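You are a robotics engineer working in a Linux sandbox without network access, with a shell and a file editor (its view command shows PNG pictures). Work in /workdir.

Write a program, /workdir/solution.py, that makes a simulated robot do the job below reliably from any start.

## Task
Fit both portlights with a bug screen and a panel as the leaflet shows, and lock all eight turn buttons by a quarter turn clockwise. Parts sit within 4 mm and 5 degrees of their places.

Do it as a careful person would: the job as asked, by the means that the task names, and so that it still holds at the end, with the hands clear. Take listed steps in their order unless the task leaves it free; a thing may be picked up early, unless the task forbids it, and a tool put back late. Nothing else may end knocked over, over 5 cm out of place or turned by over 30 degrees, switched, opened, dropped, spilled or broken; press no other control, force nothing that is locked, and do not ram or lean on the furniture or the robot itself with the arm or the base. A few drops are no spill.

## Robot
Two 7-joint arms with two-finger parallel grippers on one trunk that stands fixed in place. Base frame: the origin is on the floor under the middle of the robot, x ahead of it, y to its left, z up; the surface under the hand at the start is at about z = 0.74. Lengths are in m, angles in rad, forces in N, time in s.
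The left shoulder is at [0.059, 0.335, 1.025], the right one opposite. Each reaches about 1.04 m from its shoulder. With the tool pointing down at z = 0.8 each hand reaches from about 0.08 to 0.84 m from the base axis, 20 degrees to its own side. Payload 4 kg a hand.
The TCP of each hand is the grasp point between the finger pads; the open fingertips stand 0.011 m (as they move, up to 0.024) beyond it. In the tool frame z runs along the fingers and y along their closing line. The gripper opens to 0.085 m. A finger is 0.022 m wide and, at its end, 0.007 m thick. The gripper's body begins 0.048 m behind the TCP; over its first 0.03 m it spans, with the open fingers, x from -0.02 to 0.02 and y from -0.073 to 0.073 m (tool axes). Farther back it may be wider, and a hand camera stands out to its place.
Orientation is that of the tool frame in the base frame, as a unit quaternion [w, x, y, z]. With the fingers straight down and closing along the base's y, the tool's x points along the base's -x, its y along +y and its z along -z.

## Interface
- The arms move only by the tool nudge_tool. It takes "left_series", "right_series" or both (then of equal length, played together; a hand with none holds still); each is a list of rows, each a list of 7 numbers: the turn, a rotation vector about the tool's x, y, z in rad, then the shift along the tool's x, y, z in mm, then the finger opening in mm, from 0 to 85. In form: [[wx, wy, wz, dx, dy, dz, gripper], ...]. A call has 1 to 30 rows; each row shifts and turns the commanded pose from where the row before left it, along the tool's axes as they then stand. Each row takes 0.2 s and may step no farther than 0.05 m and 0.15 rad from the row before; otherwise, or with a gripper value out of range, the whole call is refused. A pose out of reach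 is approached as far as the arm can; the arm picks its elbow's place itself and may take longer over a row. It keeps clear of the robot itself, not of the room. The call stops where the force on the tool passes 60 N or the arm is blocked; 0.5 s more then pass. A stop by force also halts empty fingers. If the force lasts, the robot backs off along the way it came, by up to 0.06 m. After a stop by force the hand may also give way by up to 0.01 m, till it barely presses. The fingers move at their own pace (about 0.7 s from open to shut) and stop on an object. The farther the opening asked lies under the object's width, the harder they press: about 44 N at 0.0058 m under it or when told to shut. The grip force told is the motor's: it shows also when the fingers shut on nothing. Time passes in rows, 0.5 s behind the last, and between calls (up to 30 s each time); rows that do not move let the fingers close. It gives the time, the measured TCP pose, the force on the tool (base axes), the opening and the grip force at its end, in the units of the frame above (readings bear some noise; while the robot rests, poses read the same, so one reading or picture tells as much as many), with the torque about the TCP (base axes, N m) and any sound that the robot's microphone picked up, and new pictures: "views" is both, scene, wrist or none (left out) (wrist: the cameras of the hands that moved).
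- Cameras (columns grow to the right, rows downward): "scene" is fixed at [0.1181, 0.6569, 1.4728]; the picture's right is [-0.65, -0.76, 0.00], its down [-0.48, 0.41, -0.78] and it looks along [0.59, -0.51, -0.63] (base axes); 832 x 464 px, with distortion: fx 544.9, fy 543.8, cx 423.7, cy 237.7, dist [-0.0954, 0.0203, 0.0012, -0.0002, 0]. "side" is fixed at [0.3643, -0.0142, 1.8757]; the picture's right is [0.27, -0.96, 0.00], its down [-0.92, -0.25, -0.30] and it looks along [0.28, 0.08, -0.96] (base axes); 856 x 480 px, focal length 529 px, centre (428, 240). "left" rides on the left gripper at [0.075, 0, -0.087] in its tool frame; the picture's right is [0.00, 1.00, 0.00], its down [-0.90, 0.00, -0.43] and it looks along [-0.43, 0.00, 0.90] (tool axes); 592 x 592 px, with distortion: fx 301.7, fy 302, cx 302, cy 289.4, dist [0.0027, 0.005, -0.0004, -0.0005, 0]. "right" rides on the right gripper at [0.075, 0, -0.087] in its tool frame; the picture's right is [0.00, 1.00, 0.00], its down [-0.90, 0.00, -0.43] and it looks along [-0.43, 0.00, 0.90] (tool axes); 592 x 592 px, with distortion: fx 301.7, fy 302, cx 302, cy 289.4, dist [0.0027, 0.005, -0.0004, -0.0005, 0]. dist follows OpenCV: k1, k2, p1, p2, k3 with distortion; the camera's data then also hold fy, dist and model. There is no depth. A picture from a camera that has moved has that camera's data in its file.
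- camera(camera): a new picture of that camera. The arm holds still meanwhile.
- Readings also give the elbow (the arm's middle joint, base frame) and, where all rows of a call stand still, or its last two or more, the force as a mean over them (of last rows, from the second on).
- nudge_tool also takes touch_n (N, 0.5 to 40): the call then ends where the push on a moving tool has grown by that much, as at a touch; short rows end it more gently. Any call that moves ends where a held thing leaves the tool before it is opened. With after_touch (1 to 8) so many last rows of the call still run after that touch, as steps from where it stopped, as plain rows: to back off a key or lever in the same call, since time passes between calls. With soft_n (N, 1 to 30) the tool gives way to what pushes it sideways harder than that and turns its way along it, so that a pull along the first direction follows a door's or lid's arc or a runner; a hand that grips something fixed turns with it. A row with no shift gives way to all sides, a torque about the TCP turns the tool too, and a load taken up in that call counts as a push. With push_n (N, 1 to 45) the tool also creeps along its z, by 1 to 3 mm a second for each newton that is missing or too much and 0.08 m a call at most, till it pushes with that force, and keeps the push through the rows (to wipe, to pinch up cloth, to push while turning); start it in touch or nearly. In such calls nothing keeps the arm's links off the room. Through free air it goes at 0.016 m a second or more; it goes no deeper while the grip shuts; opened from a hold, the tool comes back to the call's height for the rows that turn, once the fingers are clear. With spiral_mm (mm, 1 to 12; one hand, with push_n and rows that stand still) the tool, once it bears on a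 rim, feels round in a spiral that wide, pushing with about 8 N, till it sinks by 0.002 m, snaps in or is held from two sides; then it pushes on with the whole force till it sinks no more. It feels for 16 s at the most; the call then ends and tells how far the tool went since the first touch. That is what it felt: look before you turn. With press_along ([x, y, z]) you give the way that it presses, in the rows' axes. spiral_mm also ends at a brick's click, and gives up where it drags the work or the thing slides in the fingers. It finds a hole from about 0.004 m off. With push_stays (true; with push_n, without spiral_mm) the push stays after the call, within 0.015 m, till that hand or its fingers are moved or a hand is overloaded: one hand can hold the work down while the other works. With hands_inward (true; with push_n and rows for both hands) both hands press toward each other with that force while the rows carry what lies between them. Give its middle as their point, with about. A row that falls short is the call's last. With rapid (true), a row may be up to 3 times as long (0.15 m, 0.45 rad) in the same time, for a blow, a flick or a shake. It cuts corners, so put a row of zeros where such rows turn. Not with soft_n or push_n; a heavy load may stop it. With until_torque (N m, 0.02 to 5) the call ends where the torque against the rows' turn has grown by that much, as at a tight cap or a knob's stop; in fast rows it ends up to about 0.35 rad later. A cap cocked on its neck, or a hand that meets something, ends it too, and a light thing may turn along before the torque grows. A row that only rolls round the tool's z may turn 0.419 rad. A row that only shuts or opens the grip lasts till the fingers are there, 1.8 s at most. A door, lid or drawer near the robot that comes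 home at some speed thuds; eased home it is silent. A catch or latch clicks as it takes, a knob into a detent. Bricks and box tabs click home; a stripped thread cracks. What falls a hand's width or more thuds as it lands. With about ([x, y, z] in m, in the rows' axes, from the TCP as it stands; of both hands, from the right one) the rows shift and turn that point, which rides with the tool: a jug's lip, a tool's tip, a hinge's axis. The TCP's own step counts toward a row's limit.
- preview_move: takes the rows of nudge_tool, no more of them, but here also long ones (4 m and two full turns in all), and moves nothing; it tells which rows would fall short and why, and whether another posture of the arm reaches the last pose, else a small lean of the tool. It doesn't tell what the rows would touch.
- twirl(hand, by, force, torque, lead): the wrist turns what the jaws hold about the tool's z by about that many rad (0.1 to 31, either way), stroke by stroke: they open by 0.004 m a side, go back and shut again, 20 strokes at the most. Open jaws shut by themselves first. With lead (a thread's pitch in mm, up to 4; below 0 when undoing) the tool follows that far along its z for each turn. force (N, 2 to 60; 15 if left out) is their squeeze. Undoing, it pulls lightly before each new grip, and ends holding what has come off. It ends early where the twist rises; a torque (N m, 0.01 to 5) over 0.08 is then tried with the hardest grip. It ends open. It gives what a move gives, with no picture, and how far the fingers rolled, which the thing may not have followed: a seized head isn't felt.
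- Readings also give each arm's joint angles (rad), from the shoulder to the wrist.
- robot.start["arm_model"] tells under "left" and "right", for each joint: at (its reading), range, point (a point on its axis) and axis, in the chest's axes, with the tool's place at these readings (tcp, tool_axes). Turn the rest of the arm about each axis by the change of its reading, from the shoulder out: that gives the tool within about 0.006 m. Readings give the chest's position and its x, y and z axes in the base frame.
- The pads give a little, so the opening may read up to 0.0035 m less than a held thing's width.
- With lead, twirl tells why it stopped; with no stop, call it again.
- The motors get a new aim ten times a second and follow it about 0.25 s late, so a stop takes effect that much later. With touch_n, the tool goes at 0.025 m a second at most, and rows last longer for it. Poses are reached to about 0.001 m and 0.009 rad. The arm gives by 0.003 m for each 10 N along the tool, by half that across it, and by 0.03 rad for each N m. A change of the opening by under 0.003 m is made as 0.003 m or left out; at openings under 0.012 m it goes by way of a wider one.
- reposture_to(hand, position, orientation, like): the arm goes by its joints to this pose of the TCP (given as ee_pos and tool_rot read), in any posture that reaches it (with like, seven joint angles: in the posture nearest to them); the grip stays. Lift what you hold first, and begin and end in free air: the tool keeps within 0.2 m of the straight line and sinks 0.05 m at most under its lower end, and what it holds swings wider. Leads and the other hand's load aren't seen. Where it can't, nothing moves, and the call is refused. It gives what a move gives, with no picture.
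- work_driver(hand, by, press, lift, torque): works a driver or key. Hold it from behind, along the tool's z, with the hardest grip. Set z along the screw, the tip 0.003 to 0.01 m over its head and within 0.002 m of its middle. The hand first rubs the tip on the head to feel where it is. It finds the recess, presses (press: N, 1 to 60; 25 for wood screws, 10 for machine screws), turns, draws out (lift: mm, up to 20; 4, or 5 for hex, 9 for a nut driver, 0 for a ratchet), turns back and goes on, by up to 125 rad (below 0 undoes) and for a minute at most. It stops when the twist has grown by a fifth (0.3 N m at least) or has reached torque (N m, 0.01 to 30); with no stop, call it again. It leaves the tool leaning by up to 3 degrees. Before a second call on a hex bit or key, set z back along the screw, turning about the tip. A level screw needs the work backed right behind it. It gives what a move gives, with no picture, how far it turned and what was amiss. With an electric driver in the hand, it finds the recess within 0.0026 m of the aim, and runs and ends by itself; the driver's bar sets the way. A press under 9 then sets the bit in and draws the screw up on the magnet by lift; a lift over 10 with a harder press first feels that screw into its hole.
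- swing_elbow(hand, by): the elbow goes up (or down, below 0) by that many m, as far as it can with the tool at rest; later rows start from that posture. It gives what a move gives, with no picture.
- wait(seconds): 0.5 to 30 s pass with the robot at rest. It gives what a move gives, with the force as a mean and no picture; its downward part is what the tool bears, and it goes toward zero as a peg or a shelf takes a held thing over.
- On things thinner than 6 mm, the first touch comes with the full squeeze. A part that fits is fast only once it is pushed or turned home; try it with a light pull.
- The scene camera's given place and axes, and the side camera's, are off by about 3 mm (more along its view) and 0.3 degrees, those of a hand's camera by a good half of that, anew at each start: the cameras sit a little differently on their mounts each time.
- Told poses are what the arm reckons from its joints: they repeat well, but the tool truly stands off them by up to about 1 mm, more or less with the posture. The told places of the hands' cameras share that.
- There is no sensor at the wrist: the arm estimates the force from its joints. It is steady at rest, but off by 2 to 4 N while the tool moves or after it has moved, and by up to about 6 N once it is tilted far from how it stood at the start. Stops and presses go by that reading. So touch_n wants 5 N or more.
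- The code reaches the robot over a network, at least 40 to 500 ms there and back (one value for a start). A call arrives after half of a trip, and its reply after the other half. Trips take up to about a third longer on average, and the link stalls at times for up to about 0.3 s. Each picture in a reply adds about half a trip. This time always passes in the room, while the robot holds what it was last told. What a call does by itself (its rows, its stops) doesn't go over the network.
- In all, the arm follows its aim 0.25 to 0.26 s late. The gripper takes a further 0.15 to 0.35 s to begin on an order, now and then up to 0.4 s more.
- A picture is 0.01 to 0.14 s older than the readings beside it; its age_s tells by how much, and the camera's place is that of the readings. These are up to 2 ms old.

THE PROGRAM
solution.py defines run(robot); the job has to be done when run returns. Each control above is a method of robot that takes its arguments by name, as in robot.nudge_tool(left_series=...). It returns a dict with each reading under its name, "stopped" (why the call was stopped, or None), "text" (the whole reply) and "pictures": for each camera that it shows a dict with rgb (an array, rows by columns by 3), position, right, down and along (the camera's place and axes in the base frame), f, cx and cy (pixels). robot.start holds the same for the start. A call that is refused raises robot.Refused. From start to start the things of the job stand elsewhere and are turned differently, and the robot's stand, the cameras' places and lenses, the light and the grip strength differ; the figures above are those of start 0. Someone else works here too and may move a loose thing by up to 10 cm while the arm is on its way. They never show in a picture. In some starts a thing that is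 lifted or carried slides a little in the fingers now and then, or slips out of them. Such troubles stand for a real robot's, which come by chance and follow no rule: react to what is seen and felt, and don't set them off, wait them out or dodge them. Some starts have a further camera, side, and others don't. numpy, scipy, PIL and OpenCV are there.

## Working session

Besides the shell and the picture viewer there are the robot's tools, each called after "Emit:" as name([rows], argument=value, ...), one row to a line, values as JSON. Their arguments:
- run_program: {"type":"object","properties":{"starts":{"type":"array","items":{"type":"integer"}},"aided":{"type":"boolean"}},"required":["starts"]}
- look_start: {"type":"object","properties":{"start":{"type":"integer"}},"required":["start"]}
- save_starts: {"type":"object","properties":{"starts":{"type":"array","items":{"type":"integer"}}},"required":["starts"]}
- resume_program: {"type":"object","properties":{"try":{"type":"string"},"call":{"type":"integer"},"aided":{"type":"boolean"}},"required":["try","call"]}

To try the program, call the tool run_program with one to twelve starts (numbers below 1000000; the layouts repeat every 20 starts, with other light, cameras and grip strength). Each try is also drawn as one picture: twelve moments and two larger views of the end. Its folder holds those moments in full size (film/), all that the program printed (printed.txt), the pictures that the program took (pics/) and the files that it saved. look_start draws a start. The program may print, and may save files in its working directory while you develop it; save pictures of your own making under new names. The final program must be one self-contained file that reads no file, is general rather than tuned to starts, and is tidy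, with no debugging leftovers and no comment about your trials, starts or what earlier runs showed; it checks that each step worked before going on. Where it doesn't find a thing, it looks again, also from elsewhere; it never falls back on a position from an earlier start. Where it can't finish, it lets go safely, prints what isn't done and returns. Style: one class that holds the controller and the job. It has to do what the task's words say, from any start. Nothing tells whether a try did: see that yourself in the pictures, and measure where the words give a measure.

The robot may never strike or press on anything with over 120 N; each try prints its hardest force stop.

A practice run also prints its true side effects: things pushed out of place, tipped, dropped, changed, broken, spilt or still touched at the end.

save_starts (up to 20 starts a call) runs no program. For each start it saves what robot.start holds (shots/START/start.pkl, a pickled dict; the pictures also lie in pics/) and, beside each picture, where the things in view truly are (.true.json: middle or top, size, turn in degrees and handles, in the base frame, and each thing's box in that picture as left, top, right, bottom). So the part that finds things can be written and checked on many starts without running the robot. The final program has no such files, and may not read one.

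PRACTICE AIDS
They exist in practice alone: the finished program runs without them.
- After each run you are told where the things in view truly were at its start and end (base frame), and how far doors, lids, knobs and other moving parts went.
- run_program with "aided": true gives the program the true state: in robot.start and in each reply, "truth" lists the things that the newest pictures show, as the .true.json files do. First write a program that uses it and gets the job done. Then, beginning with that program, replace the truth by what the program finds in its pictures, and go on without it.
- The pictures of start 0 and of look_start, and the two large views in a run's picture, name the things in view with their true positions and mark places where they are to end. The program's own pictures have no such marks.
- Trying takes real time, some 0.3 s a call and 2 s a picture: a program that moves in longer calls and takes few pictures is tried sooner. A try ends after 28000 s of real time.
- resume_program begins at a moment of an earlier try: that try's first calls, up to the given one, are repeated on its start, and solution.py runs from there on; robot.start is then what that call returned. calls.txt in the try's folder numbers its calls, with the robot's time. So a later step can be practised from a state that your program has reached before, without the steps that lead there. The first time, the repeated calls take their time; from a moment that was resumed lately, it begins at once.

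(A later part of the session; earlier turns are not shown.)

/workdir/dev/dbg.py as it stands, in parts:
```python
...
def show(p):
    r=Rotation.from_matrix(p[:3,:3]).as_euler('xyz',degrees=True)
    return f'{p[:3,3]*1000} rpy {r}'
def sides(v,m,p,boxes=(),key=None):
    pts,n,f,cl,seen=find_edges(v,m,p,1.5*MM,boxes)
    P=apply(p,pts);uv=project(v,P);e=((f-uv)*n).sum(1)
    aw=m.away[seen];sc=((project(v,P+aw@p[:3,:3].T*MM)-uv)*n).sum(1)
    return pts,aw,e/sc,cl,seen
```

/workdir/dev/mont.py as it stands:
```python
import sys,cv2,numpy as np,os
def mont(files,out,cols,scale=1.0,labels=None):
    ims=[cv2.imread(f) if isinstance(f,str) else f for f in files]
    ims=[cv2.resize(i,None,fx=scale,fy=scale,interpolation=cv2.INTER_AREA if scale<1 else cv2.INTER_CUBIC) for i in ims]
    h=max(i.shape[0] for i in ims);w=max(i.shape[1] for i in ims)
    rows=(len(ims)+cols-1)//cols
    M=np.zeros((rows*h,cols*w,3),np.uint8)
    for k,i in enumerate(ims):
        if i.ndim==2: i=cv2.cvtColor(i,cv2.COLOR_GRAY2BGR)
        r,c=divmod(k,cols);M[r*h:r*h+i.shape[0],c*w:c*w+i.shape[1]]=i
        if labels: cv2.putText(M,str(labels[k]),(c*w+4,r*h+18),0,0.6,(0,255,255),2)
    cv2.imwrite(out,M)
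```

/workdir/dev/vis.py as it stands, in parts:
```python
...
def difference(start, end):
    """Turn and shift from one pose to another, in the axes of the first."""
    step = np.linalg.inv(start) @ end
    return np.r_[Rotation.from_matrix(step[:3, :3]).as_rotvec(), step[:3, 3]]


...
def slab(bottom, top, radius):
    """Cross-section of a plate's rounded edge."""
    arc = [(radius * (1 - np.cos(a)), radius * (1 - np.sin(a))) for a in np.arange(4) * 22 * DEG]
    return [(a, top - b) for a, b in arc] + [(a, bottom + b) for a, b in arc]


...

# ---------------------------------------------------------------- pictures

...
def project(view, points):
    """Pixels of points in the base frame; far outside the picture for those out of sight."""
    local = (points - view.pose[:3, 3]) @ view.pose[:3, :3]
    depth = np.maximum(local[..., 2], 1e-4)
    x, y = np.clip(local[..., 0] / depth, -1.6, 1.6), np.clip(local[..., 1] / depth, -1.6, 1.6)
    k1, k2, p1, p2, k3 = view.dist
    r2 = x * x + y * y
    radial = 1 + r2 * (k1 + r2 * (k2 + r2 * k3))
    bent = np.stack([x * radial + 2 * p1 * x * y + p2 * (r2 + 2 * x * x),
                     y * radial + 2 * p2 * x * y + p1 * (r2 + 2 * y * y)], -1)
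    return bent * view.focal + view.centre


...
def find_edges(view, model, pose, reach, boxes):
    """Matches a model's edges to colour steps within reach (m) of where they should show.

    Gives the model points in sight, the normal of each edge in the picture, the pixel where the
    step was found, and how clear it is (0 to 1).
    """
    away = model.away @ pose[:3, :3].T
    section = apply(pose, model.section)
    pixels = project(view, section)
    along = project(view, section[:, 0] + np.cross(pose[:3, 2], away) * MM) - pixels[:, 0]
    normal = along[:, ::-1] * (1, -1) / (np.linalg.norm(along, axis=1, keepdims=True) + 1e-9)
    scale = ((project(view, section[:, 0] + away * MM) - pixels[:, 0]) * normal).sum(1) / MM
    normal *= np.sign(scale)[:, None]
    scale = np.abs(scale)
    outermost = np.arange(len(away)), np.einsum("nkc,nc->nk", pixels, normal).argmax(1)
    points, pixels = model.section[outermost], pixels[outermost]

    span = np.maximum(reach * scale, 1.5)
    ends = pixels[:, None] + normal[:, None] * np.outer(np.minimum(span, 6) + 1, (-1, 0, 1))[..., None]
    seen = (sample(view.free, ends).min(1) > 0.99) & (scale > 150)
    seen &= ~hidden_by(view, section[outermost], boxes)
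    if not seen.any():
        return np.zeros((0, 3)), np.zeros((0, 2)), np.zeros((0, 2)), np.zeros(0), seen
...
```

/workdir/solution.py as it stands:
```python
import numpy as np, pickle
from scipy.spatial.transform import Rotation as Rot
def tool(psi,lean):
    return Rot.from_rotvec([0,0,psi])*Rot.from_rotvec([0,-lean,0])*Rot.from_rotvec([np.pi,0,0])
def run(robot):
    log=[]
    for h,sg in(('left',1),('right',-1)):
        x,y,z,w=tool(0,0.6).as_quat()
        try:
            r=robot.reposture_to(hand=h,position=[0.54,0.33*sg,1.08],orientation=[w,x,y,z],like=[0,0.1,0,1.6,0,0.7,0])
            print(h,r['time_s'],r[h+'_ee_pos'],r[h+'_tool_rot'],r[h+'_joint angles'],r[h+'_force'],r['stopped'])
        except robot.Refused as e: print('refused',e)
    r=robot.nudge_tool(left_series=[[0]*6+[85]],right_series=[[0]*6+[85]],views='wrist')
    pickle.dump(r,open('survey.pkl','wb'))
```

View /workdir/dev/m1.png

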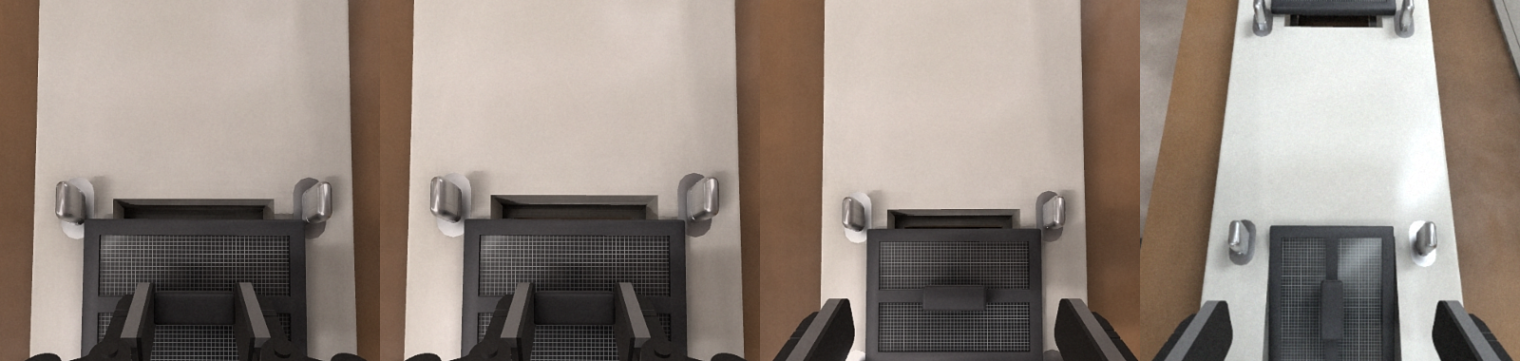

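```bash
cd /workdir/dev; cat > main.py <<'E'
"""Fits both portlights with a bug screen and a panel, and locks their turn buttons."""

from itertools import product
from types import SimpleNamespace as Record

import cv2
import numpy as np
from scipy import ndimage
from scipy.spatial.transform import Rotation
from scipy.special import expit

MM = 1e-3
DEG = np.pi / 180
UP = np.array([0.0, 0.0, 1.0])
SIDES = {"left": 1, "right": -1}

TABLE_Z = 0.74
FRAME_Z = TABLE_Z + 30 * MM
BUTTON_TOP_Z = FRAME_Z + 20 * MM
CARRY_Z = BUTTON_TOP_Z + 20 * MM
PORT_OFFSET = 150                                          # mm from the frame's middle
BUTTON_OFFSETS = ((50, 61), (-50, 61), (-50, -61), (50, -61))  # mm from a port's middle
BUTTON_WIDTH = 8                                           # mm

SHOULDER = np.array([0.059, 0.335, 1.025])
UPPER_ARM, FOREARM, WRIST_TO_TCP = 0.421, 0.314, 0.3095
SURVEY_JOINTS = [0.0, 0.05, 0.0, 1.9, 0.0, 0.6, 0.0]
OPEN = 85                                                  # mm
ATTEMPTS = 8

# Corners of the knuckles, the hand camera and the wrist, in the tool's axes.
HAND_CORNERS = MM * np.array([
    *product((-20, 20), (-70, 70), (-45, -80)),
    *product((100,), (-25, 25), (-75, -125)),
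    *product((-45, 45), (-45, 45), (-110, -180, -250, -320)),
])

# Outline of one half of the gripper in a hand camera's picture, for three openings, as offsets
# from the picture's centre over the focal length.
GRIPPER_OPENINGS = (10, 40, 85)
GRIPPER_OUTLINES = np.array([
    [(10, 26), (46, 34), (59, 82), (102, 100), (132, 110), (320, 265),
     (320, 330), (0, 330), (0, 206), (10, 206), (10, 135), (10, 75)],
    [(46, 28), (82, 36), (99, 80), (157, 100), (194, 113), (320, 222),
     (320, 330), (0, 330), (0, 206), (62, 206), (57, 138), (45, 75)],
    [(106, 45), (137, 45), (172, 85), (232, 122), (287, 140), (320, 142),
     (320, 330), (0, 330), (0, 206), (127, 206), (137, 170), (103, 85)],
]) / 300

# The map of the work area: x along its rows, y along its columns.
CELL = 4 * MM
GRID = np.stack(np.meshgrid(np.arange(0.42, 1.14, CELL), np.arange(-0.84, 0.84, CELL), indexing="ij"), -1)


# ------------------------------------------------------------------ poses (4 x 4 matrices)

def pose_of(position=(0, 0, 0), turn=(0, 0, 0)):
    pose = np.eye(4)
    pose[:3, :3] = Rotation.from_rotvec(turn).as_matrix()
    pose[:3, 3] = position
    return pose


def yawed(angle, position=(0, 0, 0)):
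    return pose_of(position, UP * angle)


def raised(pose, height):
    return pose_of(UP * height) @ pose


def apply(pose, points):
    return np.asarray(points) @ pose[:3, :3].T + pose[:3, 3]


def difference(start, end):
    """Turn and shift from one pose to another, in the axes of the first."""
    step = np.linalg.inv(start) @ end
    return np.r_[Rotation.from_matrix(step[:3, :3]).as_rotvec(), step[:3, 3]]


def close_to(pose, other, distance, angle):
    step = difference(pose, other)
    return np.linalg.norm(step[3:]) < distance and np.linalg.norm(step[:3]) < angle


def facing_like(pose, other):
    """The pose of a symmetric part, told the way round that is nearer to another pose."""
    return pose if pose[:3, 0] @ other[:3, 0] >= 0 else pose @ yawed(np.pi)


def yaw_of(pose):
    return np.arctan2(pose[1, 0], pose[0, 0])


def tool_pose(position, heading, lean):
    """Fingers down and leaning toward the heading, on which side the hand camera stands."""
    return yawed(heading, position) @ pose_of(turn=(0, -lean, 0)) @ pose_of(turn=(np.pi, 0, 0))


def grasp_pose(heading, lean, lowest):
    """The tool on a handle that stands at the origin, the shut fingertips reaching down to lowest."""
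    pose = tool_pose((0, 0, 0), heading, lean)
    pose[:2, 3] = -17 * MM * pose[:2, 2]
    pose[2, 3] = lowest + (24 * np.cos(lean) + 11 * np.sin(lean)) * MM
    return pose


def viewpoint(grasp):
    """A tool pose over a grasp from which the hand camera sees the whole part."""
    return raised(grasp, 0.09) @ pose_of((0, 0, -0.03))


# ------------------------------------------------------------------ the arms

def shoulder_of(hand):
    return SHOULDER * (1, SIDES[hand], 1)


def heading_of(hand, tool):
    """The tool's heading, counted so that it jumps only where the wrist cannot go."""
    x, y, _ = tool[:3, 3] - shoulder_of(hand)
    outward = np.arctan2(y, x)
    return outward + (np.arctan2(tool[0, 1], -tool[1, 1]) - outward + np.pi) % (2 * np.pi) - np.pi


def path_through(hand, poses, stride):
    """Tool poses along straight lines through the given ones, at most a stride (m) apart."""
    path = [poses[0]]
    for start, end in zip(poses, poses[1:]):
        heading, shift = heading_of(hand, start), end[:3, 3] - start[:3, 3]
        swing = heading_of(hand, end) - heading
        tilt = difference(yawed(swing) @ start, end)[:3]
        length = max(np.linalg.norm(shift), 0.35 * (abs(swing) + np.linalg.norm(tilt)))
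        for share in np.linspace(0, 1, int(length / stride) + 2)[1:]:
            path.append(yawed(share * swing) @ start @ pose_of(turn=share * tilt))
            path[-1][:3, 3] = start[:3, 3] + share * shift
    return path


def rows_along(path, opening):
    steps = [difference(start, end) for start, end in zip(path, path[1:])]
    return [[*step[:3].tolist(), *(step[3:] / MM).tolist(), float(opening)] for step in steps]


def strain(hand, tool):
    """How awkward a tool pose is for the arm with its elbow up; infinite where it is out of reach."""
    arm = tool[:3, 3] - WRIST_TO_TCP * tool[:3, 2] - shoulder_of(hand)
    span = np.linalg.norm(arm)
    if span > UPPER_ARM + FOREARM - 0.008:
        return np.inf
    along = arm / span
    upward = (UP - along * along[2]) / np.hypot(*along[:2])
    angle = np.arccos((FOREARM ** 2 + span ** 2 - UPPER_ARM ** 2) / (2 * FOREARM * span))
    forearm = (along * np.cos(angle) - upward * np.sin(angle)) @ tool[:3, :3]
    bend, roll = np.arccos(forearm[2]), abs(np.arctan2(forearm[1], forearm[0]))
    excess = (span - 0.67) / 0.03, (0.35 - bend) / 0.15, (bend - 1.7) / 0.1, (roll - 2.2) / 0.2
    return np.square(np.maximum(excess, 0)).sum()


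# ------------------------------------------------------------------ the shapes (sizes in mm)

def rectangle(half_x, half_y, profile, probe, centre_x=0, hole=False, gap=0):
    """Samples along a rectangle's sides.

    Each holds the side's cross-section (profile: pairs of inset and height), the direction away
    from the material, and the depth (probe) at which the material shows its plain colour.
    A probe of 0 marks a bright line in place of an edge.
    """
    samples = []
    for normal, offset, length in (((1, 0, 0), half_x, half_y), ((-1, 0, 0), half_x, half_y),
                                   ((0, 1, 0), half_y, half_x), ((0, -1, 0), half_y, half_x)):
        normal = np.array(normal, float)
        away = -normal if hole else normal
        for along in np.linspace(3 - length, length - 3, int(length / 1.5)):
            if abs(along) >= gap or length < gap:
                foot = normal * offset + np.cross(UP, normal) * along + (centre_x, 0, 0)
                section = [foot - away * inset + UP * z for inset, z in profile]
                samples.append((np.resize(section, (8, 3)) * MM, away, probe * MM))
    return samples


def oval(centre_x, centre_y, half_x, half_y, z):
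    """Samples round the two ends of an oval that is let into a surface."""
    samples = []
    for end, angle in product((-1, 1), np.linspace(-75, 75, 9) * DEG):
        normal = np.array([end * np.cos(angle), np.sin(angle), 0])
        point = normal * half_y + (centre_x + end * (half_x - half_y), centre_y, z)
        samples.append((np.resize(point, (8, 3)) * MM, -normal, 2 * MM))
    return samples


def rounded(bottom, top, radius):
    """Cross-section of a plate's rounded edge."""
    arc = [(radius * (1 - np.cos(a)), radius * (1 - np.sin(a))) for a in np.arange(4) * 22 * DEG]
    return [(a, top - b) for a, b in arc] + [(a, bottom + b) for a, b in arc]


def edge_model(*groups, dark=False):
    section, away, probe = map(np.array, zip(*sum(groups, [])))
    return Record(section=section, away=away, probe=probe, dark=dark)


# A thing's x runs along its length. The frame's origin is in its top, a part's in its underside.
# A pattern lists areas: a colour, whether it is wanted there, a box, and boxes left out of that
# (half length, half width and, for a pair of boxes, their offset).
# A grip is the hand's heading on the part, the handle's width that way, and how far the part
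# may be left to turn into line as the fingers shut.
FRAME = Record(
    name="frame",
    edges=edge_model(rectangle(241, 85, rounded(-30, 0, 2.5), 3),
                     *(rectangle(54.9, 42.45, [(0, 0)], 3, side * PORT_OFFSET, hole=True) for side in (-1, 1)),
                     *(oval(side * PORT_OFFSET + x, y, 16.3, 8.3, 0.3) for side in (-1, 1) for x, y in BUTTON_OFFSETS)),
    pattern=[("pale", True, (240, 85), (57, 44, PORT_OFFSET)),
             ("pale", False, (50, 38, PORT_OFFSET)),
             ("pale", False, (255, 100), (243, 87))],
    half_size=np.array([241, 85]), yaws=np.arange(50, 131, 2) * DEG)
SCREEN = Record(
    name="bug screen",
    edges=edge_model(rectangle(54, 41.5, rounded(0, 6.4, 2.5), 4), dark=True),
    pattern=[("dark", True, (54, 41.5), (46, 33.5)),
             ("dark", True, (46, 4)),
             ("dark", False, (66, 53), (57, 44))],
    half_size=np.array([54, 41.5]), yaws=np.arange(0, 180, 5) * DEG,
    grips=[(0, 14, 30), (90, 36, 0)], seat_z=FRAME_Z - 22 * MM, hover_z=FRAME_Z + 6 * MM)
PANEL = Record(
    edges=edge_model(rectangle(78, 73, [(0, 4.3)], 0),
                     rectangle(74.8, 12.25, [(0, 5.2)], 5, gap=14),
                     *(oval(x, y, 13.6, 8.1, 4.8) for x, y in BUTTON_OFFSETS)),
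    half_size=np.array([82, 77]), yaws=np.arange(0, 180, 5) * DEG,
    grips=[(0, 24, 0), (90, 14, 0)], seat_z=FRAME_Z, hover_z=BUTTON_TOP_Z + 5 * MM)
BLUE_PANEL = Record(
    name="blue window panel", **vars(PANEL),
    pattern=[("blue", True, (82, 77), (58, 44), (82, 14)),
             ("dark", True, (75, 11)),
             ("blue", False, (96, 91), (85, 80))])
BEIGE_PANEL = Record(
    name="beige shade panel", **vars(PANEL),
    pattern=[("warm", True, (82, 77), (82, 28)),
             ("warm", True, (82, 28), (77, 14)),
             ("dark", True, (75, 11))])


def corners_of(part):
    return np.array([(x, y, 0) for x, y in product((-1, 1), (-1, 1))]) * (*part.half_size, 0) * MM


# ------------------------------------------------------------------ pictures

def make_view(picture, opening, mount_error):
    """A hand camera's picture with its pose and lens, and the pixels that the gripper leaves free.

    The colour's channels are brightness and two hues that shadows leave unchanged.
    """
    axes = Rotation.from_matrix(np.array([picture["right"], picture["down"], picture["along"]]).T)
    focal = np.array([picture["f"], picture.get("fy", picture["f"])])
    centre = np.array([picture["cx"], picture["cy"]]) - 0.5
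    rgb = np.asarray(picture["rgb"], np.float32)
    red, green, blue = 140 * np.log(rgb + 8).transpose(2, 0, 1)
    free = np.ones(rgb.shape[:2], np.uint8)
    outline = np.apply_along_axis(lambda v: np.interp(opening, GRIPPER_OPENINGS, v), 0, GRIPPER_OUTLINES)
    for side in (-1, 1):
        cv2.fillPoly(free, [np.int32(outline * (side, 1) * focal + centre)], 0)
    return Record(colour=np.dstack([rgb.mean(2), blue - red, green - (red + blue) / 2]),
                  free=np.float32(cv2.erode(free, cv2.getStructuringElement(cv2.MORPH_ELLIPSE, (21, 21)))),
                  pose=pose_of(picture["position"] + axes.apply(mount_error), axes.as_rotvec()),
                  focal=focal, centre=centre, dist=picture.get("dist", np.zeros(5)))


def project(view, points):
    """Pixels of points in the base frame; far outside the picture for those out of sight."""
    local = (points - view.pose[:3, 3]) @ view.pose[:3, :3]
    depth = np.maximum(local[..., 2], 1e-4)
    x, y = np.clip(local[..., 0] / depth, -1.6, 1.6), np.clip(local[..., 1] / depth, -1.6, 1.6)
    k1, k2, p1, p2, k3 = view.dist
    r2 = x * x + y * y
    radial = 1 + r2 * (k1 + r2 * (k2 + r2 * k3))
    bent = np.stack([x * radial + 2 * p1 * x * y + p2 * (r2 + 2 * x * x),
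                     y * radial + 2 * p2 * x * y + p1 * (r2 + 2 * y * y)], -1)
    return bent * view.focal + view.centre


def sample(image, pixels):
    return cv2.remap(image, pixels.astype(np.float32), None, cv2.INTER_LINEAR)


# ------------------------------------------------------------------ finding things by colour

def from_above(view, z):
    """The view's colours on the map at one height, and the cells that it sees."""
    pixels = project(view, np.dstack([GRID, np.full(GRID.shape[:2], z)]))
    return sample(cv2.blur(view.colour, (3, 3)), pixels), sample(view.free, pixels) > 0.99


def table_colour(view):
    colours, seen = from_above(view, TABLE_Z)
    colours = colours[seen & (np.abs(GRID - view.pose[:2, 3] - (0.2, 0)) < 0.22).all(2)]
    return np.median(colours[colours[:, 1] < np.percentile(colours[:, 1], 40)], 0)


def colour_maps(views, z):
    """How likely each cell is warm (like the table), blue, dark or pale; a half where unseen."""
    total, count = 0, 1e-3
    for view in views:
        colours, seen = from_above(view, z)
        brightness, coolness = colours[..., 0] / view.table[0], colours[..., 1] - view.table[1]
        warm, blue = expit((28 - coolness) / 5), expit((coolness - 100) / 8)
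        dark = (1 - warm - blue) * expit((1 - brightness) / 0.06)
        total = total + seen * (np.array([warm, blue, dark, 1 - warm - blue - dark]) - 0.5)
        count = count + seen
    return dict(zip(("warm", "blue", "dark", "pale"), np.float32(total / count + 0.5)))


def match_pattern(views, thing, z):
    """Level poses at one height where a thing's colour pattern shows, each with its match (0 to 1)."""
    maps = colour_maps(views, z + 3 * MM)
    radius = int((np.linalg.norm(thing.half_size) + 20) * MM / CELL)
    offsets = np.mgrid[-radius:radius + 1, -radius:radius + 1].transpose(1, 2, 0) * CELL / MM
    matches = np.ones((len(thing.yaws), *GRID.shape[:2]), np.float32)
    for match, yaw in zip(matches, thing.yaws):
        local = np.abs(offsets @ yawed(yaw)[:2, :2])
        for colour, wanted, *boxes in thing.pattern:
            inside = [(np.abs(local - (sum(box[2:]), 0)) < box[:2]).all(2) for box in boxes]
            area = inside[0] & ~np.any(inside[1:], 0)
            share = cv2.filter2D(maps[colour], -1, np.float32(area / area.sum()))
            match *= share if wanted else 1 - share
    best, found = matches.max(0), []
    while best.max() > 0.25 and len(found) < 3:
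        cell = np.unravel_index(best.argmax(), best.shape)
        found.append((best[cell], yawed(thing.yaws[matches[(..., *cell)].argmax()], (*GRID[cell], z))))
        best[np.linalg.norm(GRID - GRID[cell], axis=2) < 0.07] = 0
    return found


def obstacle_heights(views, known, front):
    """Height map of the leaflet stands: a steep ramp behind whatever unknown thing stands on the table."""
    covered = np.all([colour_maps([view], TABLE_Z)["warm"] < 0.6 for view in views], 0)
    covered &= colour_maps(views, TABLE_Z)["warm"] < 0.4
    for thing, pose in known:
        covered &= (np.abs((GRID - pose[:2, 3]) @ pose[:2, :2]) > (thing.half_size + 20) * MM).any(2)
    ahead = GRID[..., 0] > front
    covered = ndimage.binary_opening(covered & ahead, np.ones((6, 1)))
    depth = np.cumsum(np.maximum.accumulate(covered), 0) * CELL
    depth[:, covered[ahead[:, 0].argmax()]] = 0
    depth = ndimage.maximum_filter(ndimage.grey_opening(depth, (1, 15)), (5, 13))
    return TABLE_Z + np.minimum(2.2 * depth, 0.29)


# ------------------------------------------------------------------ measuring things by their edges

def hidden_by(view, points, parts):
    """Which points lie behind one of the given parts (pairs of part and pose)."""
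    hidden = np.zeros(len(points), bool)
    for part, pose in parts:
        inverse = np.linalg.inv(pose)
        eye = apply(inverse, view.pose[:3, 3])
        rays = apply(inverse, points) - eye + 1e-12
        a = (np.r_[-part.half_size - 3, 0] * MM - eye) / rays
        b = (np.r_[part.half_size + 3, 7] * MM - eye) / rays
        enter, leave = np.minimum(a, b).max(1), np.maximum(a, b).min(1)
        hidden |= (enter < leave) & (enter < 1)
    return hidden


def find_edges(view, model, pose, reach, covers):
    """Matches a model's edges to colour steps within reach (m) of where they should show.

    Gives the model's points in sight, each edge's normal in the picture, the pixel where the step
    was found, and how clear it is (0 to 1).
    """
    away = model.away @ pose[:3, :3].T
    section = apply(pose, model.section)
    pixels = project(view, section)
    along = project(view, section[:, 0] + np.cross(pose[:3, 2], away) * MM) - pixels[:, 0]
    normal = along[:, ::-1] * (1, -1) / (np.linalg.norm(along, axis=1, keepdims=True) + 1e-9)
    scale = ((project(view, section[:, 0] + away * MM) - pixels[:, 0]) * normal).sum(1) / MM
    normal, scale = normal * np.sign(scale)[:, None], np.abs(scale)
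    outermost = np.arange(len(away)), np.einsum("nkc,nc->nk", pixels, normal).argmax(1)
    points, pixels = model.section[outermost], pixels[outermost]

    span = np.maximum(reach * scale, 1.5)
    ends = pixels[:, None] + normal[:, None] * np.outer(np.minimum(span, 6) + 1, (-1, 0, 1))[..., None]
    seen = (sample(view.free, ends).min(1) > 0.99) & (scale > 150) & ~hidden_by(view, section[outermost], covers)
    points, pixels, normal, scale, span, probe = (a[seen] for a in (points, pixels, normal, scale, span, model.probe))
    if not seen.any():
        return points, normal, pixels, span

    offsets = np.arange(-np.ceil(span.max()) - 4, np.ceil(span.max()) + 4.1, 0.5)
    sideways = normal[:, None, ::-1] * (1, -1)
    line = pixels[:, None] + normal[:, None] * offsets[:, None]
    colours = np.mean([sample(view.colour, line + k * sideways) for k in np.arange(-2.5, 3)], 0)
    inner = (pixels - normal * np.maximum(probe * scale, 2.5)[:, None])[:, None]
    contrast = colours - sample(view.colour, inner + sideways * np.arange(-2, 3)[:, None]).mean(1, keepdims=True)
    if model.dark:
        contrast[..., 0] = np.maximum(contrast[..., 0], 0)
    step = np.where(probe[:, None] > 0,
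                    ndimage.gaussian_filter1d(np.linalg.norm(contrast, axis=2), 1.6, order=1, mode="nearest"),
                    -12 * ndimage.gaussian_filter1d(colours[..., 0], 2.0, order=2, mode="nearest"))

    peak = (step == ndimage.maximum_filter1d(step, 3)) & (np.abs(offsets) <= span[:, None])
    peak &= sample(view.free, line) > 0.99
    merit = np.sqrt(np.maximum(step, 0)) * peak * (1 - 0.5 * (offsets / span[:, None]) ** 2)
    rows, best = np.arange(len(points)), np.clip(merit.argmax(1), 1, len(offsets) - 2)
    before, at, after = step[rows, best - 1], step[rows, best], step[rows, best + 1]
    found = offsets[best] + 0.25 * np.clip((before - after) / np.minimum(before - 2 * at + after, -1e-6), -2, 2)
    return points, normal, pixels + normal * found[:, None], np.clip((at - 1) / 4, 0, 1) * (merit[rows, best] > 0)


def fit_edges(views, thing, guess, spread, reach, covers=()):
    """The share of a thing's edges that can be laid on those in the views, and its pose then.

    spread is how far the guess may be off: in tilt and yaw (rad), sideways and in height (m).
    """
    pose = guess
    prior = np.diag(1 / np.square(spread)[[0, 0, 1, 2, 2, 3]])
    nudges = [pose_of(d[3:], d[:3]) for d in np.eye(6) * 1e-5]
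    for limit in np.maximum(reach * np.array([1, 1, 0.6, 0.35, 0.2, 0.1]), 0.7 * MM):
        matches = [find_edges(view, thing.edges, pose, limit, covers) for view in views]
        clarity = np.concatenate([match[3] for match in matches])
        if clarity.sum() < 10:
            return 0.0, guess

        def misfit(trial):
            return np.concatenate([((project(view, apply(trial, points)) - found) * normal).sum(1)
                                   for view, (points, normal, found, _) in zip(views, matches)])

        error = misfit(pose)
        slopes = np.stack([misfit(pose @ nudge) - error for nudge in nudges], 1) / 1e-5
        step = np.zeros(6)
        for tolerance in np.maximum(limit / MM * np.array([2, 1, 1, 0.5, 0.5]), 0.6):
            weight = 0.5 * clarity / (1 + ((error + slopes @ step) / tolerance) ** 2) ** 2
            step = -np.linalg.solve(slopes.T * weight @ slopes + prior,
                                    slopes.T @ (weight * error) + prior @ difference(guess, pose))
        pose = pose @ pose_of(step[3:], step[:3])
    return np.mean(np.minimum(2 * clarity, 1) * (np.abs(misfit(pose)) < 1)), pose


def fit_freely(view, part, guess):
    """Like fit_edges for a part that may be tilted; starts anew round the guess while the fit is poor."""
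    best = 0.0, guess
    offsets = np.diag([0.2, 0.2, 0.12, 0.009, 0.009, 0.012])
    for offset in (np.zeros(6), *offsets, *-offsets):
        fit = fit_edges([view], part, guess @ pose_of(offset[3:], offset[:3]), (0.1, 0.1, 0.01, 0.01), 6 * MM)
        best = max(best, fit, key=lambda fit: fit[0])
        if best[0] > 0.88:
            break
    return best


def fit_lying(view, part, guess):
    """Like fit_edges for a part at rest, which most likely lies level on the table."""
    level = yawed(yaw_of(guess), (*guess[:2, 3], TABLE_Z))
    on_table = fit_edges([view], part, level, (0.004, 0.1, 0.01, 0.001), 7 * MM)
    if on_table[0] > 0.88 and close_to(on_table[1], guess, 15 * MM, 10 * DEG):
        return on_table
    free = fit_freely(view, part, guess)
    return free if free[0] > on_table[0] + 0.05 else on_table


def detect(views, part):
    """The poses of all parts of one kind in the views, the clearest first."""
    found = []
    for z in (TABLE_Z, FRAME_Z, BUTTON_TOP_Z):
        for match, guess in match_pattern(views, part, z):
            if all(score < 1.5 or np.linalg.norm(pose[:2, 3] - guess[:2, 3]) > 0.07 for score, pose in found):
                nearest = min(views, key=lambda view: np.linalg.norm(view.pose[:3, 3] - guess[:3, 3]))
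                share, pose = fit_lying(nearest, part, guess)
                if share > 0.6:
                    found.append((match + share, pose))
    poses = []
    for score, pose in sorted(found, key=lambda fit: -fit[0]):
        if score > 1.15 and all(np.linalg.norm(pose[:2, 3] - other[:2, 3]) > 0.07 for other in poses):
            poses.append(pose)
    return poses


# ------------------------------------------------------------------ the robot at its job

class PortlightFitter:
    """Drives both arms through the leaflet's steps. A step that goes wrong raises RuntimeError."""

    def __init__(self, robot):
        self.robot = robot
        self.reading = robot.start
        self.opening = dict.fromkeys(SIDES, OPEN)
        self.mount_error = dict.fromkeys(SIDES, np.zeros(3))
        self.table = {}
        self.frame = None
        self.heights = np.full(GRID.shape[:2], TABLE_Z)
        self.fitted = []

    # -------------------------------------------------------------- the job

    def run(self):
        steps = [("find the portlight frame", self.find_frame),
                 ("fit the left bug screen", self.install, SCREEN, "left"),
                 ("fit the right bug screen", self.install, SCREEN, "right")]
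        for panel, port in ((BLUE_PANEL, "left"), (BEIGE_PANEL, "right")):
            steps.append((f"fit the {panel.name}", self.install, panel, port))
            steps += [(f"lock {port} button {number}", self.lock, port, offset)
                      for number, offset in enumerate(BUTTON_OFFSETS, 1)]
        while steps and self.carry_out(*steps[0]):
            steps.pop(0)
        self.attempt("clear the hands", self.clear_hands)
        print("Not done: " + "; ".join(step[0] for step in steps) if steps else "All done.")

    def carry_out(self, name, action, *arguments):
        return any(self.attempt(name, action, *arguments) for _ in range(ATTEMPTS))

    def attempt(self, name, action, *arguments):
        """Runs a step once; if it goes wrong, lets go safely. Tells whether it worked."""
        try:
            action(*arguments)
            return True
        except (RuntimeError, self.robot.Refused) as trouble:
            print(f"Could not {name} this time: {trouble}.")
        for hand in SIDES:
            self.let_go(hand)
        return False

    def find_frame(self):
        """Finds the frame, measures it and the hand cameras' mounts closely, and maps the obstacles."""
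        for views in self.surveys():
            fits = [fit_edges(views, FRAME, guess, (0.003, 0.1, 0.01, 0.002), 8 * MM)
                    for match, guess in match_pattern(views, FRAME, FRAME_Z)[:1] if match > 0.45]
            if fits and fits[0][0] > 0.3:
                break
        else:
            raise RuntimeError("the frame is not in sight")
        self.frame = fits[0][1]
        known = [(part, pose) for part in (SCREEN, BLUE_PANEL, BEIGE_PANEL) for pose in detect(views, part)]
        self.heights = obstacle_heights(views, [(FRAME, self.frame), *known], self.frame[0, 3] - 0.07)
        left, right = (self.measure_port(hand) for hand in SIDES)
        self.frame = yawed(np.arctan2(*(left - right)[1::-1]), (left + right) / 2)

    def measure_port(self, hand):
        """Looks at the hand's own port from three headings; what differs is the camera's mount error."""
        self.make_room_for(hand)
        offset = np.array([SIDES[hand] * PORT_OFFSET * MM, 0, 0])
        above = apply(self.frame, offset) + (-0.04, SIDES[hand] * 0.02, 0.085)
        slopes = [np.c_[np.eye(3) / 3, np.zeros((3, 3))], [0, 0, 0, 0, 0, 1]]
        values = [-self.mount_error[hand] / 3, FRAME_Z]
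        for heading in np.array([90, 0, -90]) * SIDES[hand] * DEG:
            self.travel(hand, tool_pose(above, heading, 0.2))
            view, = self.look(hand)
            share, frame = fit_edges([view], FRAME, self.frame, (0.003, 0.02, 0.01, 0.005), 6 * MM)
            if share < 0.5:
                raise RuntimeError("the frame is unclear from close by")
            slopes.append(2 * np.c_[-view.pose[:3, :3], np.eye(3)])
            values.append(2 * apply(frame, offset))
        solution = np.linalg.lstsq(np.vstack(slopes), np.hstack(values), rcond=None)[0]
        self.mount_error[hand] = self.mount_error[hand] + solution[:3]
        return solution[3:]

    def install(self, part, port):
        """Brings a part to its seat, by way of the frame's middle if one grip cannot do it."""
        seat = self.seat(part, port)
        hand, pose = self.find(part, port)
        for _ in range(4):
            plan = self.plan_transfer(part, pose, seat)
            hand = plan.hand
            self.make_room_for(hand)
            self.travel(hand, viewpoint(plan.grasp), opening=OPEN)
            seen = self.inspect(hand, part, pose)
            if close_to(seen, pose, 12 * MM, 8 * DEG) and not self.sits(seen, seat):
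                self.pick_up(plan, part, seen)
                seen = self.put_down(plan, part)
            pose = seen
            if self.sits(pose, seat):
                self.fitted.append((part, seat))
                return
        raise RuntimeError(f"the {part.name} is not in its seat yet")

    def seat(self, part, port):
        return self.frame @ pose_of((SIDES[port] * PORT_OFFSET * MM, 0, part.seat_z - FRAME_Z))

    @staticmethod
    def sits(pose, seat):
        step = difference(seat, facing_like(pose, seat))
        return np.hypot(*step[3:5]) < 3.5 * MM and abs(step[5]) < 4 * MM and np.linalg.norm(step[:3]) < 4 * DEG

    # -------------------------------------------------------------- looking

    def surveys(self):
        """Views of the table from both hands, from one pair of vantage points after another."""
        for x, spots, lean in ((0.54, (0.33, -0.33), 0.6), (0.5, (0.0, -0.55), 0.5),
                               (0.5, (0.55, 0.0), 0.5), (0.62, (0.4, -0.4), 0.75)):
            for hand, y in sorted(zip(SIDES, spots), key=lambda spot: -abs(spot[1])):
                self.withdraw(hand, tool_pose((x, y, 1.08), 0, lean))
            yield self.look(*SIDES)

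    def find(self, part, port):
        """The pose of the free part of this kind that lies nearest to a port."""
        seat, other_seat = self.seat(part, port), self.seat(part, "right" if port == "left" else "left")
        for views in self.surveys():
            poses = [pose for pose in detect(views, part)
                     if part is not SCREEN or not close_to(other_seat, facing_like(pose, other_seat), 15 * MM, 8 * DEG)]
            if poses:
                return None, min(poses, key=lambda pose: np.linalg.norm(pose[:2, 3] - seat[:2, 3]))
        raise RuntimeError(f"the {part.name} is not in sight")

    def inspect(self, hand, part, guess):
        """The pose of a part at rest, from a close look at where it should be."""
        view, = self.look(hand)
        share, pose = fit_lying(view, part, guess)
        if share < 0.75:
            poses = [facing_like(pose, guess) for pose in detect([view], part)]
            poses = [pose for pose in poses if np.linalg.norm(pose[:2, 3] - guess[:2, 3]) < 0.13]
            if not poses:
                raise RuntimeError(f"the {part.name} is no longer where it was")
            pose = poses[0]
        return pose

    # -------------------------------------------------------------- planning

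    def plan_transfer(self, part, pose, seat):
        """The handiest grip that takes a part to its seat, or else to the flat middle of the frame."""
        goals = [(0, seat @ yawed(turn)) for turn in (0, np.pi)]
        if np.linalg.norm(pose[:2, 3] - self.frame[:2, 3]) > 0.04:
            goals += [(5, self.frame @ yawed(quarters * np.pi / 2)) for quarters in range(4)]
        plans = []
        for hand, (heading, width, leeway), flip, lean in product(
                SIDES, part.grips, (0, 180), np.arange(0, 1.01, 0.1)):
            hold = grasp_pose((heading + flip) * DEG, lean, 7.5 * MM)
            for slew in range(-leeway, leeway + 1, 10):
                grip = yawed(slew * DEG) @ hold
                effort = strain(hand, pose @ grip) + ((lean - 0.2) / 0.4) ** 2 + (slew / 15) ** 2 + width / 40
                if np.isfinite(effort):
                    plans += [Record(hand=hand, width=width, hold=hold, grip=grip, grasp=pose @ grip, goal=goal,
                                     final=not detour, cost=effort + detour + strain(hand, goal @ hold))
                              for detour, goal in goals]

        def route(plan):
            carried = self.carrying_route(part, plan.grasp @ np.linalg.inv(plan.hold), plan.goal)
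            return [viewpoint(plan.grasp), plan.grasp, *(pose @ plan.hold for pose in (*carried, plan.goal))]

        return self.choose(plans, route, lambda plan: apply(np.linalg.inv(plan.hold), corners_of(part)))

    def carrying_route(self, part, start, goal):
        """Poses of a part on its way: up, back to the line of the frame, and over to above its goal."""
        lifted = raised(start, max(CARRY_Z - apply(start, corners_of(part))[:, 2].min(), 0))
        back = yawed(yaw_of(start), (min(start[0, 3], self.frame[0, 3]), start[1, 3], CARRY_Z))
        return [lifted, back, raised(goal, CARRY_Z - goal[2, 3])]

    def choose(self, plans, route, load=lambda plan: np.zeros((0, 3))):
        """The cheapest plan, counting closeness to obstacles, whose route the arm can follow."""
        plans = sorted((plan for plan in plans if np.isfinite(plan.cost)), key=lambda plan: plan.cost)[:80]
        for plan in plans:
            path = path_through(plan.hand, route(plan), 0.06)
            corners = np.vstack([HAND_CORNERS, load(plan)])
            points = np.vstack([apply(tool, corners) for tool in path])
            heights = ndimage.map_coordinates(self.heights, (points[:, :2] - GRID[0, 0]).T / CELL, order=1, mode="nearest")
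            overlap = np.where(heights > TABLE_Z + MM, heights - points[:, 2], 0)
            plan.cost += max(overlap.max(), 0) / (5 * MM) + 0.3 * max(strain(plan.hand, tool) for tool in path)
        for plan in sorted(plans, key=lambda plan: plan.cost)[:20]:
            if np.isfinite(plan.cost):
                self.make_room_for(plan.hand)
                path = path_through(plan.hand, [self.tool(plan.hand), *route(plan)], 0.2)
                preview = self.robot.preview_move(**{f"{plan.hand}_series": rows_along(path, OPEN)[:30]})
                if "fall short" not in preview["text"]:
                    return plan
        raise RuntimeError("no grip is within reach")

    # -------------------------------------------------------------- handling the parts

    def pick_up(self, plan, part, pose):
        hand = plan.hand
        self.travel(hand, raised(pose @ plan.grip, 0.03), opening=plan.width + 30)
        share, seen = fit_lying(*self.look(hand), part, pose)
        if share < 0.4 or not close_to(seen, pose, 10 * MM, 10 * DEG):
            raise RuntimeError(f"the {part.name} is no longer where it was")
        self.grasp(hand, pose @ plan.grip, plan.width)

    def put_down(self, plan, part):
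        """Carries the held part to the plan's goal and lets go; gives the pose in which it then lies."""
        hand, in_hand = plan.hand, np.linalg.inv(plan.hold)
        lifted, *onward = self.carrying_route(part, self.tool(hand) @ in_hand, plan.goal)
        self.travel(hand, lifted @ plan.hold, stride=0.015)
        in_hand, _ = self.measure_held(hand, part, in_hand)
        self.travel(hand, *(pose @ np.linalg.inv(in_hand) for pose in onward), stride=0.025)

        for tries in range(3):
            in_hand, goal = self.line_up(hand, part, in_hand, plan.goal)
            tool = self.tool(hand)
            self.move(hand, raised(tool, goal[2, 3] - (tool @ in_hand)[2, 3] - 4 * MM), stride=1.5 * MM, touch_n=7)
            self.check_grip(hand)
            if (self.tool(hand) @ in_hand)[2, 3] < goal[2, 3] + 3 * MM:
                break
            self.travel(hand, tool, stride=0.01)
        else:
            raise RuntimeError(f"the {part.name} does not go down into its place")

        pose = self.tool(hand) @ in_hand
        self.set_fingers(hand, plan.width + 20)
        self.travel(hand, raised(self.tool(hand), 0.03), stride=0.01)
        self.travel(hand, viewpoint(pose @ plan.hold), opening=OPEN)
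        return self.inspect(hand, part, pose)

    def measure_held(self, hand, part, in_hand):
        """The held part's pose in the tool's axes, and the view that shows it."""
        view, = self.look(hand)
        self.check_grip(hand)
        share, pose = fit_freely(view, part, self.tool(hand) @ in_hand)
        if share < 0.5:
            raise RuntimeError(f"the {part.name} is unclear in the hand")
        return np.linalg.inv(self.tool(hand)) @ pose, view

    def line_up(self, hand, part, in_hand, goal):
        """Brings the held part just over its goal, by pictures that show both it and the frame.

        Gives the part's pose in the tool's axes and the goal as the last picture shows it.
        """
        for moves in range(5):
            in_hand, view = self.measure_held(hand, part, in_hand)
            held = self.tool(hand) @ in_hand
            to_goal = pose_of(apply(np.linalg.inv(self.frame), goal[:3, 3]))
            _, frame = fit_edges([view], FRAME, self.frame, (0.002, 0.005, 0.001, 0.001), 2.5 * MM,
                                 [(part, held), *self.fitted])
            seen_goal = frame @ np.linalg.inv(self.frame) @ goal
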